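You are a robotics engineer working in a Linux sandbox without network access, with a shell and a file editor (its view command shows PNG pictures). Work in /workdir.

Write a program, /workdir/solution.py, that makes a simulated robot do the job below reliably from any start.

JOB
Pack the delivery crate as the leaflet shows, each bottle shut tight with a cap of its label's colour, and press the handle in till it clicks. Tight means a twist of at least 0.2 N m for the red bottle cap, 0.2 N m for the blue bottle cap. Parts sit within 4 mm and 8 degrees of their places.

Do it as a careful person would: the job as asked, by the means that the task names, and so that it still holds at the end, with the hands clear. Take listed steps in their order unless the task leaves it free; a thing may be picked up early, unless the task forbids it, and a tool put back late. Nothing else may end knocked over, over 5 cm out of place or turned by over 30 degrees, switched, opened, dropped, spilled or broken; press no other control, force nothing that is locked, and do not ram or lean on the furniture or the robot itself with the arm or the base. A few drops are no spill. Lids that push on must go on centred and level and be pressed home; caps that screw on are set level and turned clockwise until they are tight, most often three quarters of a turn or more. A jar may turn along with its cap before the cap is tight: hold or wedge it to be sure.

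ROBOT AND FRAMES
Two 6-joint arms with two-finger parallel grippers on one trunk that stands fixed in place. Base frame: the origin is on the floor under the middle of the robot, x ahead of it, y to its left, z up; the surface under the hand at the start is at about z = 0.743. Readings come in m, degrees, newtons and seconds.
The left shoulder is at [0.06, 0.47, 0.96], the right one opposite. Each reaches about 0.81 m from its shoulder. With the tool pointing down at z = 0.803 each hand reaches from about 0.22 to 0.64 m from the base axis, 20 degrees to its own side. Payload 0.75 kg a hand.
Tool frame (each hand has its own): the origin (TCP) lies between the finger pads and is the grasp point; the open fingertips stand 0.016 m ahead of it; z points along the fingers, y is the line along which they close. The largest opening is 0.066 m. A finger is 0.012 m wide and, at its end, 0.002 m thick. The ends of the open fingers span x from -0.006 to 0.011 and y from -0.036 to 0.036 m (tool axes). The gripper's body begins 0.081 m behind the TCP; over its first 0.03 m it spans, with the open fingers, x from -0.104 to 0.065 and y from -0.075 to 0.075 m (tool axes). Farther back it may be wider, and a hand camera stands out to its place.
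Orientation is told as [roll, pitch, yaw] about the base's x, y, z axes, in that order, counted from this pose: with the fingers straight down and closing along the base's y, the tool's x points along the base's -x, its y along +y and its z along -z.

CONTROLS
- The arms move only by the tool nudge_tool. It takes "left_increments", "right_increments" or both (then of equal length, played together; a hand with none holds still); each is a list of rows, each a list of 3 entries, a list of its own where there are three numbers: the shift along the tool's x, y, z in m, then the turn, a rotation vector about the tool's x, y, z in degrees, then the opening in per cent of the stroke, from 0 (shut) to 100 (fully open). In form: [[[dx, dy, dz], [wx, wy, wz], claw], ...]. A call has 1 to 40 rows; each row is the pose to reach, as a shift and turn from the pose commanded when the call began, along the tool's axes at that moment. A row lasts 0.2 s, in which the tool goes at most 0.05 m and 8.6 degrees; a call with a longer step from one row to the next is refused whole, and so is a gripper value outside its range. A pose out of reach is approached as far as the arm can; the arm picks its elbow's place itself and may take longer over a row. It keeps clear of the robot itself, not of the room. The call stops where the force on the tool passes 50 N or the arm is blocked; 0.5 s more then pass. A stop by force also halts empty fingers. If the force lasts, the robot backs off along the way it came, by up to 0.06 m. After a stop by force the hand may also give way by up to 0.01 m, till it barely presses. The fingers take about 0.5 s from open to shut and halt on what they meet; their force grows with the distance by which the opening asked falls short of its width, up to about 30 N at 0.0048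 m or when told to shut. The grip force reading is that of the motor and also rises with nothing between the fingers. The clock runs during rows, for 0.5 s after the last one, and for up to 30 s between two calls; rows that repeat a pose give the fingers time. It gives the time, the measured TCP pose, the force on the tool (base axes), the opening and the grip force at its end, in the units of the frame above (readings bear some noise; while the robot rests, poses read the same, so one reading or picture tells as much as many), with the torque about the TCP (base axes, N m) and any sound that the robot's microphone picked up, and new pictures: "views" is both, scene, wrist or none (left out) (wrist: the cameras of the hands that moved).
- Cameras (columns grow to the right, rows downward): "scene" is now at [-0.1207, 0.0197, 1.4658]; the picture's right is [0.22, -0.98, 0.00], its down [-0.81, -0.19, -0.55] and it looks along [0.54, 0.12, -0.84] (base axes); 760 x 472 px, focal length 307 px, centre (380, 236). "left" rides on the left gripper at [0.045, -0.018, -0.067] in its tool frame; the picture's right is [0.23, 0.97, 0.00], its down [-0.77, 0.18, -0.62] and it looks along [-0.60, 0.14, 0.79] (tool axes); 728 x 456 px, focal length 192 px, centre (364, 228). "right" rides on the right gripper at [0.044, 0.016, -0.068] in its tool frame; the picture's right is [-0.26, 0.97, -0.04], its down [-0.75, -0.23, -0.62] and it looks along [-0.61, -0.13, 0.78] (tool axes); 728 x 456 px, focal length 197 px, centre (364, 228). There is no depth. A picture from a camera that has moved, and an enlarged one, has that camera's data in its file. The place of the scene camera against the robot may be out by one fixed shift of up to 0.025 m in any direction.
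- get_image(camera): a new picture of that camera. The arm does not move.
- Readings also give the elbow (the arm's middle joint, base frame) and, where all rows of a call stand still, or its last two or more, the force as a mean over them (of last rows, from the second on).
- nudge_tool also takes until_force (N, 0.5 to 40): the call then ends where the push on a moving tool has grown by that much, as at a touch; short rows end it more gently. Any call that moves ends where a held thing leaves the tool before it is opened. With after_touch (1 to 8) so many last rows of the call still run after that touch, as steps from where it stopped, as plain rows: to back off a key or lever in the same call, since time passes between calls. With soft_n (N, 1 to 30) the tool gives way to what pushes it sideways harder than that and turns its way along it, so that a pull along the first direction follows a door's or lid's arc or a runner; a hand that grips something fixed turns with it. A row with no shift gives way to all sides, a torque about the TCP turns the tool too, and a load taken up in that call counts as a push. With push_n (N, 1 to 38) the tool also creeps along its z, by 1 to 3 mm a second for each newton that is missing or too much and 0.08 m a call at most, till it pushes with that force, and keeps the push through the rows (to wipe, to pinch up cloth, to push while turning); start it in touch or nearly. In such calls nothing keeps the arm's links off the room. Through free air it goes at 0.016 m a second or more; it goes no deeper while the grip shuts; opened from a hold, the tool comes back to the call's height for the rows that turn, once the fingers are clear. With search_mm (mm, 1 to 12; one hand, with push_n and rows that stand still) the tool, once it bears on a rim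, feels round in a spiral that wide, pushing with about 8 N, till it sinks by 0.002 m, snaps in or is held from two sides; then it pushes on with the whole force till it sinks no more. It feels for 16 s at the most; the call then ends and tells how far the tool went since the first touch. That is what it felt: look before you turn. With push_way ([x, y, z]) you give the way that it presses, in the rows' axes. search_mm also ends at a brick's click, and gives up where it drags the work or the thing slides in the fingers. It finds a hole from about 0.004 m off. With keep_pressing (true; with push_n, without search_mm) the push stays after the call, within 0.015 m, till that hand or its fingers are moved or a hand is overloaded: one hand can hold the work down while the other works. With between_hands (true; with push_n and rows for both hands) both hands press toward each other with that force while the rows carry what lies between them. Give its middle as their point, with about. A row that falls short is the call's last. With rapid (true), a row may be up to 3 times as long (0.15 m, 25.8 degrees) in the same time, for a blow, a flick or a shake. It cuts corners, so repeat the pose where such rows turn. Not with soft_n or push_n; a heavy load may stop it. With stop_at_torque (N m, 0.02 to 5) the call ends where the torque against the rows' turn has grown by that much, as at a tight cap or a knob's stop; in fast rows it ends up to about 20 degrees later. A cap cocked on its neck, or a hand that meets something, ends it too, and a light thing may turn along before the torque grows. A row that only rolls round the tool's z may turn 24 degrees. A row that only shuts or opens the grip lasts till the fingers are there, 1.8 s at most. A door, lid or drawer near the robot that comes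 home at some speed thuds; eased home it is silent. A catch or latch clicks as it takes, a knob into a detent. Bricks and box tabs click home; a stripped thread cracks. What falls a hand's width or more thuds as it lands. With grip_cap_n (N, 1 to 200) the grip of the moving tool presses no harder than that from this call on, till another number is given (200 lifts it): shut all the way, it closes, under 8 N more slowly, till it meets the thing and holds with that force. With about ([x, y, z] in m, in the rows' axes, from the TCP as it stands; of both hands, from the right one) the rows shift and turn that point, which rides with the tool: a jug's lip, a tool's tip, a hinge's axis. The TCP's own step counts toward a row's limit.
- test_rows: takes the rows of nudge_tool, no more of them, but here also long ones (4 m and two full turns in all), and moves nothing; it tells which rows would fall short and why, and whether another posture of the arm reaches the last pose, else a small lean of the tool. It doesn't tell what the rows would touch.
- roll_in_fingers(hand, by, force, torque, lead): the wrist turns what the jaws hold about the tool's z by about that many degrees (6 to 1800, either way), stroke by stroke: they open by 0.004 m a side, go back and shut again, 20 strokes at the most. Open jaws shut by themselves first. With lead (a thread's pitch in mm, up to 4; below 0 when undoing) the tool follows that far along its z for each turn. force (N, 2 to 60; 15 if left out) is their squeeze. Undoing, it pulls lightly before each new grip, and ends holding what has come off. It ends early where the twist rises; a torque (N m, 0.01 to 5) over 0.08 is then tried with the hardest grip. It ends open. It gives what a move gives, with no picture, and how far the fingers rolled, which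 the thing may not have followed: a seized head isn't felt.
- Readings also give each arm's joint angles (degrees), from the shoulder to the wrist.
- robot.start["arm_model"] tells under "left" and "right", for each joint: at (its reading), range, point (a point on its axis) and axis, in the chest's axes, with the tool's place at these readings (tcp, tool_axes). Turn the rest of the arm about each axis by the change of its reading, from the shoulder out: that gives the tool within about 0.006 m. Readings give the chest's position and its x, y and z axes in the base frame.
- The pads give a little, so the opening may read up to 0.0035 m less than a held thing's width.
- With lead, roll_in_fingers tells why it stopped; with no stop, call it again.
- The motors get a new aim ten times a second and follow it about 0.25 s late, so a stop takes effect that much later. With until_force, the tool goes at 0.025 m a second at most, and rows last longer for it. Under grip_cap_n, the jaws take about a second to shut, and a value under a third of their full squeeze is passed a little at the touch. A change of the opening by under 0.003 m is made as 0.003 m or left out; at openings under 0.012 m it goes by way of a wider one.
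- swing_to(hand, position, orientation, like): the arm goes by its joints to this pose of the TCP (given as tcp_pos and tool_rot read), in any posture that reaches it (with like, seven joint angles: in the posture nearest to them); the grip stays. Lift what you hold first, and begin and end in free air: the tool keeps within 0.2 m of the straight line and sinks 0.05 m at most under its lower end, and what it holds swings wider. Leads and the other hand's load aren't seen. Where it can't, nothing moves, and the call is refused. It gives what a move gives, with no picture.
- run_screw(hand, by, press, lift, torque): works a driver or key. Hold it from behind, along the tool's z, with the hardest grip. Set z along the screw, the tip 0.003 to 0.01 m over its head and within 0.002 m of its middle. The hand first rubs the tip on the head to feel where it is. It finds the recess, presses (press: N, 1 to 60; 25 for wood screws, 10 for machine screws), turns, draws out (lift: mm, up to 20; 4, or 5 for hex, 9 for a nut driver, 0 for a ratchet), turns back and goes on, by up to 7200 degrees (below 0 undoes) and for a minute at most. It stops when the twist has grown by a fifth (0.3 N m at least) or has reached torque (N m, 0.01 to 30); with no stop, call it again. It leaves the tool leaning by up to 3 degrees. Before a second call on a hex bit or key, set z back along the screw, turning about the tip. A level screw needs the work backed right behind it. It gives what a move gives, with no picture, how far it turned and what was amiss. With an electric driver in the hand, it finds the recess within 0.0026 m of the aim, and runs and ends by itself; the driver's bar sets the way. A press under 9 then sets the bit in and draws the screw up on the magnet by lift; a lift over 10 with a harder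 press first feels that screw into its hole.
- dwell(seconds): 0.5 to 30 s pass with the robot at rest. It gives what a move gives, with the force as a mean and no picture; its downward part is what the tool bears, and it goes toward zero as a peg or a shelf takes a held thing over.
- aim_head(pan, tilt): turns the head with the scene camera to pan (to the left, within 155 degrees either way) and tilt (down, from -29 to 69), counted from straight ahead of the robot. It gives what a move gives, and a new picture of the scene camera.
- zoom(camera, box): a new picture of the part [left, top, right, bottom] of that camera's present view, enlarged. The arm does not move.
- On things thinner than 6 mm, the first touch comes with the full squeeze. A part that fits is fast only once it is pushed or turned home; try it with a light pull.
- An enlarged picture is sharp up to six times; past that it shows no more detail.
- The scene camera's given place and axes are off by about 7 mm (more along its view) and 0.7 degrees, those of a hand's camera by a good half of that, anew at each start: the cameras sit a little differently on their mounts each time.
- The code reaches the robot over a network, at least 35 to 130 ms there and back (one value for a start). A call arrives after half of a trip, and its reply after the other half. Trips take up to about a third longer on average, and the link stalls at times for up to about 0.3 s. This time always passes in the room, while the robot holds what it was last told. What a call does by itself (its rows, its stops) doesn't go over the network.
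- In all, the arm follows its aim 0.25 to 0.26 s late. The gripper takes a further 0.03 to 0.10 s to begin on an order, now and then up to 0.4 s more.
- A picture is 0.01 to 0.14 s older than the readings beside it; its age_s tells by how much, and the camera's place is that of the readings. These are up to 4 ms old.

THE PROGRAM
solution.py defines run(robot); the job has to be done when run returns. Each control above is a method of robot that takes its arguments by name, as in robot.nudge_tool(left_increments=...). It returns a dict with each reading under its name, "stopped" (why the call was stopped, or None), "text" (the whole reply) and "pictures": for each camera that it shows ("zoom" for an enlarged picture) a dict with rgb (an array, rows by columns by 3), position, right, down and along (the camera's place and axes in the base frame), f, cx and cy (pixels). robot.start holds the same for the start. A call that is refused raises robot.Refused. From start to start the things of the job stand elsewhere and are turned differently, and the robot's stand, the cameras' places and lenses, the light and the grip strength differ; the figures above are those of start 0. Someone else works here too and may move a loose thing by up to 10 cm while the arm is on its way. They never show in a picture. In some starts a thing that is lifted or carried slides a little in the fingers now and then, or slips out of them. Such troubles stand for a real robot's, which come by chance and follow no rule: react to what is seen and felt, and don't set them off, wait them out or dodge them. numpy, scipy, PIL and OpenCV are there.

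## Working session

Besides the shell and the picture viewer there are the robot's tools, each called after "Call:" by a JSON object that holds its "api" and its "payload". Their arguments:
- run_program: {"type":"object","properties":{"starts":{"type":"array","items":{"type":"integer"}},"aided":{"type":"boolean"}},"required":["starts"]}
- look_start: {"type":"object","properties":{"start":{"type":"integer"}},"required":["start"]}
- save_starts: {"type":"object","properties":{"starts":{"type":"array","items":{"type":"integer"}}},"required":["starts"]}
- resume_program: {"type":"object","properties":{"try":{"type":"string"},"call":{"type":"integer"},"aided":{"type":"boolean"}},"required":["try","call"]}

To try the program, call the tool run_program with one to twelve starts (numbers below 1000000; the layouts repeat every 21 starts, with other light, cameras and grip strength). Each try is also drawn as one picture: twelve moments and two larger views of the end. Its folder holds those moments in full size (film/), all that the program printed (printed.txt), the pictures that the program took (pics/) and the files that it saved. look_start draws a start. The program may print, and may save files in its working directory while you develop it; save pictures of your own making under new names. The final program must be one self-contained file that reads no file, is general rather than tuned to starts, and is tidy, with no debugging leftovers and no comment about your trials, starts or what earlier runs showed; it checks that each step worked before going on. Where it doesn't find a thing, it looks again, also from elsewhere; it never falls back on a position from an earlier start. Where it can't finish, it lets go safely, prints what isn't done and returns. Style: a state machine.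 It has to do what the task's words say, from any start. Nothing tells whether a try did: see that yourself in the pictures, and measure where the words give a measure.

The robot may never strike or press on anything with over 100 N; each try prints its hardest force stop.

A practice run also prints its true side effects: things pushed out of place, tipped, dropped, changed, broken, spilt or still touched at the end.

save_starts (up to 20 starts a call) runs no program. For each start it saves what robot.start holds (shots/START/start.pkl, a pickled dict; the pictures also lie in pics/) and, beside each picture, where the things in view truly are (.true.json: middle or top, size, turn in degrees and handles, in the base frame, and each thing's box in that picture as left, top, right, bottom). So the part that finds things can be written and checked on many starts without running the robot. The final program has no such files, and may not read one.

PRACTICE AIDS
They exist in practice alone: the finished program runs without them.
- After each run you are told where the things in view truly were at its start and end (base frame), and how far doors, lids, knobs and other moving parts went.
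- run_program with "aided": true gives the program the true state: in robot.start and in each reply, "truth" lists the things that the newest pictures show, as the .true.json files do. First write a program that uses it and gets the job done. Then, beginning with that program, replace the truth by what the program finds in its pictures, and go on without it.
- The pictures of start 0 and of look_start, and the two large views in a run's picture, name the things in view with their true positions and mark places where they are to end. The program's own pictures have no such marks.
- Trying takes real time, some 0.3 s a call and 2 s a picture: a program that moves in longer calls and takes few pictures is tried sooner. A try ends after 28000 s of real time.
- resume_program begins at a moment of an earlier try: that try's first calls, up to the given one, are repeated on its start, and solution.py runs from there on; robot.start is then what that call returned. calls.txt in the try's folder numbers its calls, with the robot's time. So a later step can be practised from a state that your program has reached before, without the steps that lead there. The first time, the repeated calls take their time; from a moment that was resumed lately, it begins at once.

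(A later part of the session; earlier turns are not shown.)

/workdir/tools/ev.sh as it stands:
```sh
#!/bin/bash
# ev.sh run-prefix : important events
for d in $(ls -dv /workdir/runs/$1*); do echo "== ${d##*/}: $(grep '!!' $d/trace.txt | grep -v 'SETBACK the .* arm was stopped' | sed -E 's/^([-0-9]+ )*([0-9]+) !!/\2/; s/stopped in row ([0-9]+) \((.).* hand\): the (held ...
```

Call:
{"api": "run_program", "payload": {"starts": [5251,5254,5256,5257,5261,5262,5263,5266], "aided": true}}

```text
start 5251: the program ran to its end; ended at 1370 s after 1150 calls; force stops 0; side effects: none; picture: runs/053_start5251/film.png
truly, at the start (base frame, m): long divider middle [0.448, 0.368, 0.777], turned 105.0 degrees; short divider middle [0.406, 0.357, 0.777], turned 105.0 degrees; ice pack middle [0.597, -0.172, 0.795], turned 27.0 degrees; short divider middle [0.364, 0.346, 0.777], turned 105.0 degrees; ice pack middle [0.555, -0.292, 0.795], turned 161.0 degrees; black coffee bottle middle [0.671, 0.17, 0.818], turned 15.0 degrees; black coffee bottle middle [0.681, -0.125, 0.818], turned -81.0 degrees; milk coffee bottle middle [0.653, 0.02, 0.818], turned 153.0 degrees; milk coffee bottle middle [0.612, 0.342, 0.818], turned 130.0 degrees; red bottle cap middle [0.336, 0.035, 0.753], turned 28.0 degrees; red bottle cap middle [0.388, 0.237, 0.753], turned 63.0 degrees; blue bottle cap middle [0.289, -0.184, 0.753], turned -21.0 degrees; blue bottle cap middle [0.538, 0.219, 0.753], turned 165.0 degrees; carrying handle middle [0.425, -0.2, 0.754], turned -89.0 degrees; delivery crate middle [0.482, 0.066, 0.779], turned -78.0 degrees; slotted stand middle [0.406, 0.357, 0.754], turned -75.0 degrees
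truly, at the end (base frame, m): long divider middle [0.482, 0.066, 0.781], turned 101.0 degrees; short divider middle [0.478, 0.083, 0.781], turned 11.0 degrees; ice pack middle [0.449, 0.06, 0.806], turned -79.0 degrees; short divider middle [0.485, 0.048, 0.781], turned 11.0 degrees; ice pack middle [0.513, 0.073, 0.806], turned 101.0 degrees; black coffee bottle middle [0.504, 0.123, 0.829], turned 9.0 degrees; black coffee bottle middle [0.439, 0.11, 0.829], turned -82.0 degrees; milk coffee bottle middle [0.458, 0.009, 0.829], turned -171.0 degrees; milk coffee bottle middle [0.525, 0.022, 0.829], turned 99.0 degrees; red bottle cap middle [0.504, 0.123, 0.897], turned -53.0 degrees; red bottle cap middle [0.439, 0.11, 0.897], turned -61.0 degrees; blue bottle cap middle [0.458, 0.009, 0.897], turned 138.0 degrees; blue bottle cap middle [0.525, 0.022, 0.897], turned 101.0 degrees; carrying handle middle [0.481, 0.066, 0.866], turned 101.0 degrees; blue drip filter middle [0.311, -0.398, 0.774], turned -112.0 degrees; red drip filter middle [0.463, -0.378, 0.774], turned -67.0 degrees
the blue cap is tight at 0.60 N m
the blue cap is tight at 0.60 N m
the red cap is tight at 0.62 N m
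the red cap is tight at 0.56 N m
the handle has clicked in
the crate is packed

start 5254: the program ran to its end; ended at 1252 s after 1118 calls; force stops 0; side effects: none; picture: runs/053_start5254/film.png
truly, at the start (base frame, m): long divider middle [0.424, 0.323, 0.76], turned 70.0 degrees; short divider middle [0.388, 0.336, 0.76], turned 70.0 degrees; ice pack middle [0.502, 0.262, 0.776], turned 41.0 degrees; short divider middle [0.352, 0.349, 0.76], turned 70.0 degrees; ice pack middle [0.284, 0.052, 0.776], turned -94.0 degrees; black coffee bottle middle [0.608, 0.093, 0.796], turned -150.0 degrees; black coffee bottle middle [0.565, -0.094, 0.796], turned -27.0 degrees; milk coffee bottle middle [0.545, -0.251, 0.796], turned -129.0 degrees; milk coffee bottle middle [0.51, 0.376, 0.796], turned -178.0 degrees; red bottle cap middle [0.303, 0.003, 0.739], turned 6.0 degrees; red bottle cap middle [0.348, 0.098, 0.739], turned -20.0 degrees; blue bottle cap middle [0.358, 0.236, 0.739], turned -92.0 degrees; blue bottle cap middle [0.55, -0.017, 0.739], turned -2.0 degrees; carrying handle middle [0.383, -0.224, 0.74], turned -97.0 degrees; slotted stand middle [0.388, 0.336, 0.74], turned -110.0 degrees; delivery crate middle [0.463, 0.086, 0.762], turned -113.0 degrees
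truly, at the end (base frame, m): ice pack middle [0.493, 0.075, 0.786], turned 67.0 degrees; ice pack middle [0.438, 0.098, 0.786], turned -113.0 degrees; black coffee bottle middle [0.509, 0.117, 0.806], turned -115.0 degrees; black coffee bottle middle [0.455, 0.14, 0.806], turned -26.0 degrees; milk coffee bottle middle [0.419, 0.055, 0.806], turned -26.0 degrees; milk coffee bottle middle [0.474, 0.032, 0.806], turned 155.0 degrees; red bottle cap middle [0.509, 0.117, 0.866], turned -103.0 degrees; red bottle cap middle [0.455, 0.14, 0.866], turned 154.0 degrees; blue bottle cap middle [0.474, 0.032, 0.866], turned 40.0 degrees; blue bottle cap middle [0.419, 0.055, 0.866], turned -172.0 degrees; carrying handle middle [0.464, 0.086, 0.839], turned -113.0 degrees; red drip filter middle [0.383, -0.38, 0.758], turned -94.0 degrees; blue drip filter middle [0.259, -0.371, 0.758], turned -85.0 degrees; slotted stand middle [0.384, 0.338, 0.74], turned -110.0 degrees; gold filter lid middle [0.266, -0.471, 0.745], turned -88.0 degrees; blue filter lid middle [0.388, -0.491, 0.745], turned -87.0 degrees
the blue cap is tight at 0.73 N m
the red cap is tight at 0.50 N m
the blue cap is tight at 0.61 N m
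the red cap is tight at 0.58 N m
the handle has clicked in
the crate is packed

start 5256: the program ran to its end; ended at 1183 s after 1111 calls; force stops 0; side effects: none; picture: runs/053_start5256/film.png
truly, at the start (base frame, m): long divider middle [0.387, 0.356, 0.771], turned 93.0 degrees; short divider middle [0.328, 0.36, 0.776], turned 86.0 degrees; ice pack middle [0.493, 0.32, 0.793], turned 40.0 degrees; short divider middle [0.29, 0.363, 0.776], turned 86.0 degrees; ice pack middle [0.325, 0.065, 0.793], turned 100.0 degrees; black coffee bottle middle [0.437, 0.485, 0.813], turned 156.0 degrees; black coffee bottle middle [0.512, -0.068, 0.813], turned -90.0 degrees; milk coffee bottle middle [0.606, -0.104, 0.813], turned -138.0 degrees; milk coffee bottle middle [0.572, 0.047, 0.813], turned -161.0 degrees; red bottle cap middle [0.62, 0.227, 0.755], turned -71.0 degrees; red bottle cap middle [0.329, 0.019, 0.755], turned -78.0 degrees; blue bottle cap middle [0.291, 0.195, 0.755], turned 73.0 degrees; blue bottle cap middle [0.318, 0.119, 0.755], turned -116.0 degrees; carrying handle middle [0.325, -0.13, 0.756], turned -92.0 degrees; delivery crate middle [0.462, 0.162, 0.778], turned -55.0 degrees; slotted stand middle [0.328, 0.36, 0.756], turned -94.0 degrees
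truly, at the end (base frame, m): ice pack middle [0.487, 0.179, 0.802], turned 124.0 degrees; ice pack middle [0.439, 0.144, 0.802], turned 125.0 degrees; black coffee bottle middle [0.461, 0.216, 0.822], turned 123.0 degrees; black coffee bottle middle [0.412, 0.182, 0.822], turned -148.0 degrees; milk coffee bottle middle [0.464, 0.107, 0.822], turned -147.0 degrees; milk coffee bottle middle [0.513, 0.14, 0.822], turned -147.0 degrees; red bottle cap middle [0.412, 0.182, 0.883], turned 153.0 degrees; red bottle cap middle [0.461, 0.216, 0.883], turned 174.0 degrees; blue bottle cap middle [0.464, 0.107, 0.883], turned 12.0 degrees; blue bottle cap middle [0.513, 0.14, 0.883], turned -161.0 degrees; carrying handle middle [0.463, 0.161, 0.856], turned 124.0 degrees; blue drip filter middle [0.275, -0.32, 0.778], turned -106.0 degrees; red drip filter middle [0.397, -0.295, 0.778], turned -104.0 degrees; gold filter lid middle [0.288, -0.437, 0.761], turned -126.0 degrees; slotted stand middle [0.323, 0.362, 0.756], turned -93.0 degrees; blue filter lid middle [0.413, -0.45, 0.761], turned -131.0 degrees
the blue cap is tight at 0.50 N m
the blue cap is tight at 0.56 N m
the red cap is tight at 0.50 N m
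the red cap is tight at 0.52 N m
the handle has clicked in
the crate is packed

start 5257: the program ran to its end; ended at 1345 s after 1191 calls; force stops 0; side effects: none; picture: runs/053_start5257/film.png
truly, at the start (base frame, m): long divider middle [0.375, 0.288, 0.772], turned -99.0 degrees; short divider middle [0.352, 0.283, 0.772], turned 79.0 degrees; ice pack middle [0.437, 0.152, 0.788], turned 104.0 degrees; short divider middle [0.313, 0.29, 0.772], turned 79.0 degrees; ice pack middle [0.615, 0.308, 0.788], turned -143.0 degrees; black coffee bottle middle [0.457, 0.307, 0.809], turned 104.0 degrees; black coffee bottle middle [0.575, 0.169, 0.809], turned 83.0 degrees; milk coffee bottle middle [0.641, -0.048, 0.809], turned 21.0 degrees; milk coffee bottle middle [0.659, -0.216, 0.809], turned 43.0 degrees; red bottle cap middle [0.294, 0.01, 0.75], turned -155.0 degrees; red bottle cap middle [0.26, -0.192, 0.75], turned 136.0 degrees; blue bottle cap middle [0.304, -0.081, 0.75], turned -134.0 degrees; blue bottle cap middle [0.355, 0.036, 0.75], turned 76.0 degrees; carrying handle middle [0.452, -0.262, 0.751], turned -86.0 degrees; slotted stand middle [0.352, 0.283, 0.751], turned -101.0 degrees; delivery crate middle [0.475, -0.011, 0.774], turned -108.0 degrees
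truly, at the end (base frame, m): long divider middle [0.475, -0.011, 0.776], turned 72.0 degrees; ice pack middle [0.446, -0.001, 0.798], turned 72.0 degrees; ice pack middle [0.504, -0.02, 0.798], turned -108.0 degrees; black coffee bottle middle [0.462, 0.043, 0.819], turned -109.0 degrees; black coffee bottle middle [0.518, 0.024, 0.819], turned 70.0 degrees; milk coffee bottle middle [0.432, -0.045, 0.819], turned -21.0 degrees; milk coffee bottle middle [0.489, -0.064, 0.819], turned 70.0 degrees; red bottle cap middle [0.518, 0.024, 0.88], turned 138.0 degrees; red bottle cap middle [0.462, 0.043, 0.88], turned 102.0 degrees; blue bottle cap middle [0.489, -0.064, 0.88], turned 143.0 degrees; blue bottle cap middle [0.432, -0.045, 0.88], turned -68.0 degrees; carrying handle middle [0.475, -0.01, 0.852], turned 72.0 degrees; red drip filter middle [0.364, -0.452, 0.772], turned -56.0 degrees; blue drip filter middle [0.257, -0.403, 0.772], turned -106.0 degrees; gold filter lid middle [0.269, -0.506, 0.756], turned -87.0 degrees; slotted stand middle [0.35, 0.284, 0.751], turned -101.0 degrees
bring: the left arm was stopped: stopped in row 8 (left hand): the held thing left the tool; the commanded pose is now the measured one
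grasp: the left arm was stopped: stopped in row 3 (left hand): the held thing left the tool; the commanded pose is now the measured one
the red cap is tight at 0.90 N m
the blue cap is tight at 0.68 N m
the red cap is tight at 0.91 N m
the blue cap is tight at 0.63 N m
the handle has clicked in
the crate is packed

start 5261: the program ran to its end; ended at 1328 s after 1209 calls; force stops 0; side effects: none; picture: runs/053_start5261/film.png
truly, at the start (base frame, m): long divider middle [0.47, 0.171, 0.765], turned 28.0 degrees; short divider middle [0.452, 0.205, 0.765], turned 28.0 degrees; ice pack middle [0.595, 0.249, 0.781], turned 85.0 degrees; short divider middle [0.434, 0.24, 0.765], turned 28.0 degrees; ice pack middle [0.311, 0.005, 0.781], turned -17.0 degrees; black coffee bottle middle [0.489, -0.36, 0.802], turned -3.0 degrees; black coffee bottle middle [0.634, 0.38, 0.802], turned 111.0 degrees; milk coffee bottle middle [0.67, -0.048, 0.802], turned -117.0 degrees; milk coffee bottle middle [0.542, -0.245, 0.802], turned -110.0 degrees; red bottle cap middle [0.359, -0.008, 0.743], turned 35.0 degrees; red bottle cap middle [0.332, -0.078, 0.743], turned 19.0 degrees; blue bottle cap middle [0.542, 0.337, 0.743], turned 168.0 degrees; blue bottle cap middle [0.595, -0.174, 0.743], turned -141.0 degrees; carrying handle middle [0.379, -0.235, 0.744], turned -99.0 degrees; gold filter lid middle [0.297, -0.553, 0.749], turned -83.0 degrees; locking peg middle [0.253, -0.648, 0.744], turned -105.0 degrees
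truly, at the end (base frame, m): long divider middle [0.515, 0.01, 0.768], turned -81.0 degrees; short divider middle [0.517, -0.006, 0.768], turned 9.0 degrees; ice pack middle [0.485, 0.005, 0.791], turned 99.0 degrees; short divider middle [0.512, 0.026, 0.768], turned 9.0 degrees; ice pack middle [0.545, 0.014, 0.791], turned 99.0 degrees; black coffee bottle middle [0.478, 0.051, 0.811], turned 96.0 degrees; black coffee bottle middle [0.537, 0.061, 0.811], turned 97.0 degrees; milk coffee bottle middle [0.492, -0.041, 0.811], turned -174.0 degrees; milk coffee bottle middle [0.552, -0.031, 0.811], turned -83.0 degrees; red bottle cap middle [0.537, 0.061, 0.873], turned -45.0 degrees; red bottle cap middle [0.478, 0.051, 0.873], turned -110.0 degrees; blue bottle cap middle [0.492, -0.041, 0.873], turned 31.0 degrees; blue bottle cap middle [0.552, -0.031, 0.873], turned 122.0 degrees; carrying handle middle [0.514, 0.01, 0.845], turned 99.0 degrees; blue drip filter middle [0.285, -0.408, 0.767], turned -128.0 degrees; red drip filter middle [0.398, -0.415, 0.767], turned -71.0 degrees
the blue cap is tight at 0.60 N m
the red cap is tight at 0.63 N m
bring: the left arm was stopped: stopped in row 4 (left hand): the held thing left the tool; the commanded pose is now the measured one
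the blue cap is tight at 0.72 N m
the red cap is tight at 0.58 N m
the handle has clicked in
the crate is packed

start 5262: the program ran to its end; ended at 1196 s after 1061 calls; force stops 0; side effects: none; picture: runs/053_start5262/film.png
truly, at the start (base frame, m): long divider middle [0.374, 0.38, 0.776], turned 111.0 degrees; short divider middle [0.356, 0.368, 0.776], turned 114.0 degrees; ice pack middle [0.632, 0.024, 0.791], turned 63.0 degrees; short divider middle [0.323, 0.353, 0.776], turned 114.0 degrees; ice pack middle [0.475, 0.329, 0.791], turned -61.0 degrees; black coffee bottle middle [0.703, 0.23, 0.811], turned -156.0 degrees; black coffee bottle middle [0.367, 0.205, 0.811], turned 56.0 degrees; milk coffee bottle middle [0.544, 0.431, 0.811], turned -170.0 degrees; milk coffee bottle middle [0.659, -0.115, 0.811], turned -73.0 degrees; red bottle cap middle [0.447, -0.029, 0.755], turned 130.0 degrees; red bottle cap middle [0.404, 0.053, 0.755], turned -4.0 degrees; blue bottle cap middle [0.684, 0.096, 0.755], turned -81.0 degrees; blue bottle cap middle [0.367, 0.002, 0.755], turned -71.0 degrees; carrying handle middle [0.468, -0.17, 0.756], turned -83.0 degrees; slotted stand middle [0.356, 0.368, 0.756], turned -66.0 degrees; delivery crate middle [0.53, 0.194, 0.778], turned -116.0 degrees
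truly, at the end (base frame, m): ice pack middle [0.448, 0.205, 0.801], turned -116.0 degrees; ice pack middle [0.499, 0.18, 0.801], turned -116.0 degrees; black coffee bottle middle [0.467, 0.245, 0.82], turned -118.0 degrees; black coffee bottle middle [0.519, 0.22, 0.82], turned 63.0 degrees; milk coffee bottle middle [0.48, 0.14, 0.82], turned 153.0 degrees; milk coffee bottle middle [0.429, 0.165, 0.82], turned -29.0 degrees; red bottle cap middle [0.467, 0.245, 0.879], turned 103.0 degrees; red bottle cap middle [0.519, 0.22, 0.879], turned 0.0 degrees; blue bottle cap middle [0.429, 0.165, 0.879], turned 162.0 degrees; blue bottle cap middle [0.48, 0.14, 0.879], turned -82.0 degrees; carrying handle middle [0.473, 0.192, 0.853], turned -116.0 degrees; slotted stand middle [0.355, 0.368, 0.756], turned -66.0 degrees; blue drip filter middle [0.449, -0.32, 0.775], turned -83.0 degrees; gold filter lid middle [0.455, -0.417, 0.761], turned -114.0 degrees; locking peg middle [0.494, -0.507, 0.755], turned -81.0 degrees; delivery crate middle [0.473, 0.192, 0.778], turned -116.0 degrees
the blue cap is tight at 0.74 N m
the red cap is tight at 0.67 N m
the blue cap is tight at 0.70 N m
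the red cap is tight at 0.72 N m
the handle has clicked in
the crate is packed

start 5263: the program ran to its end; ended at 1186 s after 956 calls; force stops 0; side effects: none; picture: runs/053_start5263/film.png
truly, at the start (base frame, m): long divider middle [0.374, 0.257, 0.763], turned 66.0 degrees; short divider middle [0.34, 0.272, 0.763], turned 66.0 degrees; ice pack middle [0.471, -0.261, 0.779], turned -177.0 degrees; short divider middle [0.306, 0.287, 0.763], turned 66.0 degrees; ice pack middle [0.452, 0.275, 0.779], turned -159.0 degrees; black coffee bottle middle [0.543, -0.028, 0.798], turned -1.0 degrees; black coffee bottle middle [0.505, 0.141, 0.798], turned 169.0 degrees; milk coffee bottle middle [0.319, 0.448, 0.798], turned -81.0 degrees; milk coffee bottle middle [0.6, -0.118, 0.798], turned 107.0 degrees; red bottle cap middle [0.258, 0.124, 0.742], turned 146.0 degrees; red bottle cap middle [0.292, 0.075, 0.742], turned -81.0 degrees; blue bottle cap middle [0.205, 0.234, 0.742], turned -52.0 degrees; blue bottle cap middle [0.212, -0.029, 0.742], turned -57.0 degrees; carrying handle middle [0.399, -0.132, 0.743], turned -86.0 degrees; delivery crate middle [0.393, 0.085, 0.765], turned -83.0 degrees; slotted stand middle [0.34, 0.272, 0.743], turned -114.0 degrees
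truly, at the end (base frame, m): ice pack middle [0.371, 0.084, 0.788], turned -99.0 degrees; ice pack middle [0.427, 0.074, 0.788], turned -100.0 degrees; black coffee bottle middle [0.379, 0.128, 0.808], turned -13.0 degrees; black coffee bottle middle [0.436, 0.117, 0.808], turned 169.0 degrees; milk coffee bottle middle [0.421, 0.03, 0.808], turned -101.0 degrees; milk coffee bottle middle [0.363, 0.04, 0.808], turned 78.0 degrees; red bottle cap middle [0.436, 0.117, 0.867], turned 118.0 degrees; red bottle cap middle [0.379, 0.128, 0.867], turned 141.0 degrees; blue bottle cap middle [0.363, 0.04, 0.867], turned 10.0 degrees; blue bottle cap middle [0.421, 0.03, 0.867], turned -12.0 degrees; carrying handle middle [0.399, 0.079, 0.84], turned 80.0 degrees; red drip filter middle [0.407, -0.355, 0.763], turned -76.0 degrees; blue drip filter middle [0.264, -0.379, 0.763], turned -116.0 degrees; gold filter lid middle [0.32, -0.476, 0.748], turned -60.0 degrees; slotted stand middle [0.336, 0.274, 0.743], turned -114.0 degrees; blue filter lid middle [0.416, -0.508, 0.748], turned -101.0 degrees
the blue cap is tight at 0.56 N m
the blue cap is tight at 0.50 N m
the red cap is tight at 0.62 N m
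the red cap is tight at 0.59 N m
the handle has clicked in
the crate is packed

start 5266: the program ran to its end; ended at 1246 s after 1043 calls; force stops 0; side effects: none; picture: runs/053_start5266/film.png
truly, at the start (base frame, m): long divider middle [0.366, 0.328, 0.759], turned 82.0 degrees; short divider middle [0.312, 0.342, 0.765], turned 75.0 degrees; ice pack middle [0.53, 0.37, 0.781], turned -148.0 degrees; short divider middle [0.276, 0.352, 0.765], turned 75.0 degrees; ice pack middle [0.637, -0.189, 0.781], turned 33.0 degrees; black coffee bottle middle [0.431, 0.326, 0.8], turned -56.0 degrees; black coffee bottle middle [0.29, 0.076, 0.8], turned -90.0 degrees; milk coffee bottle middle [0.513, 0.489, 0.8], turned 2.0 degrees; milk coffee bottle middle [0.562, 0.187, 0.8], turned -110.0 degrees; red bottle cap middle [0.299, 0.212, 0.744], turned -68.0 degrees; red bottle cap middle [0.25, 0.159, 0.744], turned -160.0 degrees; blue bottle cap middle [0.283, 0.486, 0.744], turned 68.0 degrees; blue bottle cap middle [0.513, -0.242, 0.744], turned -13.0 degrees; carrying handle middle [0.401, -0.139, 0.745], turned -90.0 degrees; delivery crate middle [0.44, 0.157, 0.767], turned -80.0 degrees; slotted stand middle [0.312, 0.342, 0.745], turned -105.0 degrees
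truly, at the end (base frame, m): short divider middle [0.433, 0.147, 0.769], turned -179.0 degrees; ice pack middle [0.463, 0.163, 0.79], turned -89.0 degrees; ice pack middle [0.405, 0.162, 0.79], turned 91.0 degrees; black coffee bottle middle [0.461, 0.208, 0.81], turned -1.0 degrees; black coffee bottle middle [0.403, 0.207, 0.81], turned -2.0 degrees; milk coffee bottle middle [0.463, 0.119, 0.81], turned -91.0 degrees; milk coffee bottle middle [0.405, 0.118, 0.81], turned -89.0 degrees; red bottle cap middle [0.403, 0.207, 0.869], turned 150.0 degrees; red bottle cap middle [0.461, 0.208, 0.869], turned 43.0 degrees; blue bottle cap middle [0.463, 0.119, 0.869], turned -14.0 degrees; blue bottle cap middle [0.405, 0.118, 0.869], turned -62.0 degrees; carrying handle middle [0.433, 0.163, 0.842], turned 91.0 degrees; blue drip filter middle [0.345, -0.31, 0.767], turned -98.0 degrees; gold filter lid middle [0.391, -0.411, 0.75], turned -59.0 degrees; slotted stand middle [0.309, 0.344, 0.745], turned -105.0 degrees; red drip filter middle [0.486, -0.381, 0.767], turned -110.0 degrees
the blue cap is tight at 0.69 N m
the blue cap is tight at 0.85 N m
the red cap is tight at 0.64 N m
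the red cap is tight at 0.62 N m
the handle has clicked in
the crate is packed
```

```bash
cd /workdir && ls runs | tail -12 && du -sh runs && df -h . | tail -1
```

```text
051_start5260
051_start5265
051_start5269
052_start4208
053_start5251
053_start5254
053_start5256
053_start5257
053_start5261
053_start5262
053_start5263
053_start5266
25G	runs
/dev/vda        252G   27G   55G  33% /
```

```bash
cd /workdir/tools && export OMP_NUM_THREADS=1 && timeout 500 python3 judge.py 053 2>&1 | tail -100
```

```text
053_start5251 LD 1.0/+0/0 SD 1.2/+0/0 IP 1.0/+0/0 RB 0.9/+0/3 BB 1.5/+0/2 RC 0.9/-3/0 BC 1.5/-3/0 H 0.0/-1/0
053_start5254 LD 1.0/+0/0 SD 0.4/+0/0 IP 1.9/+0/0 RB 0.2/+0/3 BB 0.8/+0/3 RC 0.2/-3/0 BC 0.8/-3/0 H 0.0/-0/0
053_start5256 LD 0.0/-1/1 SD 1.0/-1/1 IP 1.5/-1/1 RB 0.9/-1/2 BB 0.9/-1/1 RC 0.9/-4/0 BC 0.9/-4/0 H 0.0/-1/0
053_start5257 LD 1.0/-1/0 SD 0.8/-1/0 IP 0.8/-1/0 RB 1.4/-1/2 BB 0.3/-1/3 RC 1.4/-4/0 BC 0.3/-4/0 H 0.0/-2/0
053_start5261 LD 1.0/+0/0 SD 0.7/+0/0 IP 1.5/+0/0 RB 1.2/+0/3 BB 1.1/+0/3 RC 1.2/-3/0 BC 1.1/-3/0 H 0.0/-1/0
053_start5262 LD 1.0/-0/0 SD 1.0/-0/0 IP 0.9/-0/0 RB 0.8/-0/2 BB 1.4/-0/3 RC 0.8/-3/0 BC 1.4/-3/0 H 0.0/-2/0
053_start5263 LD 1.4/-0/0 SD 0.8/-0/0 IP 0.4/-0/1 RB 1.5/-0/3 BB 1.4/-0/2 RC 1.5/-3/0 BC 1.4/-3/0 H 0.0/-2/0
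053_start5266 LD 1.0/-0/0 SD 1.2/-0/0 IP 1.3/-0/0 RB 0.6/-0/3 BB 0.6/-0/2 RC 0.6/-3/0 BC 0.6/-3/0 H 0.0/-2/0
```

```bash
cd /workdir/tools && export OMP_NUM_THREADS=1 && cat t43.py; bash ev.sh 053 2>&1 | tail -60; cat ../runs/053_start5263/printed.txt | grep -i -E "twist|tight" | tail -20
```

```text
# per cap: tilt, mid-thread twist readings range, true angle (cap on bottle) against readings at the end
from dev import *
import glob
for run in sorted((os.path.basename(d) for p in sys.argv[1:] for d in glob.glob(f'../runs/{p}*'))):
    lines=[l.split() for l in open(f'../runs/{run}/trace.txt')]; L=None
    st=[(int(l[0]),l[1],i) for i,l in enumerate(lines) if l[1].lower() in STATES]
    for (n,name,i),(m,_,_) in zip(st,st[1:]):
        if name!='TIGHTEN' or lines[i+1][1]!='stroke': continue
        L=L or read_log(run); job,_=load_state(f'../runs/{run}/s{n}.pkl'); cap=job.seat.thing; side=lines[i+1][2]; a=getattr(job.rig,side); pos=cap.middle; ang=0; prev=None; D=[]; F=[]
        for k in range(n,m):
            c,arg,r=L[k+1]
            if c!='nudge_tool': continue
            T=r['truth']; C=min((x for x in T if 'cap' in x['name']),key=lambda x:norm(x['centre']-pos)); pos=np.array(C['centre']); B=min((x for x in T if 'coffee' in x['name']),key=lambda x:norm((x['centre']-pos)[:2]))
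            y=B['yaw']-C['yaw']; ang+=wrap(y-prev,360) if prev is not None else 0; prev=y; a.read(r)
            (D if a.width<.04 else F).append((ang,a.twist*100))
        D=np.array(D); mid=D[D[:,0]<D[-1,0]-60,1]
        if len(mid): print(run[-2:],'t%s'%lines[i+1][4],'mid %d..%d m%d'%(mid.min(),mid.max(),mid.mean()),' '.join('%d:%d'%tuple(d) for d in D[-7:]))
== 053_start5251: 160 shifted RB [2.9 1.9 0]|303 shifted RB [4.3 0.7 0]|1125 snap |1150 end 2048s cpu 298s 317 MB undone 0|
== 053_start5254: 1093 snap |1118 end 2074s cpu 316s 354 MB undone 0|
== 053_start5256: 1086 snap |1111 end 2097s cpu 298s 318 MB undone 0|
== 053_start5257: 361 held thing left r8|378 found RB [438 383 767] lean 90 |421 held thing left r3|438 found RB [357 139 809] lean 0 |1166 snap |1191 end 2001s cpu 323s 330 MB undone 0|
== 053_start5261: 785 held thing left r4|802 found BC [594 282 744] lean 180 |1184 snap |1209 end 2020s cpu 287s 1047 MB undone 0|
== 053_start5262: 1036 snap |1061 end 1774s cpu 278s 436 MB undone 0|
== 053_start5263: 931 snap |956 end 1740s cpu 273s 382 MB undone 0|
== 053_start5266: 1018 snap |1043 end 1849s cpu 311s 425 MB undone 0|
the blue cap is tight at 0.56 N m
the blue cap is tight at 0.50 N m
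the red cap is tight at 0.62 N m
the red cap is tight at 0.59 N m
```

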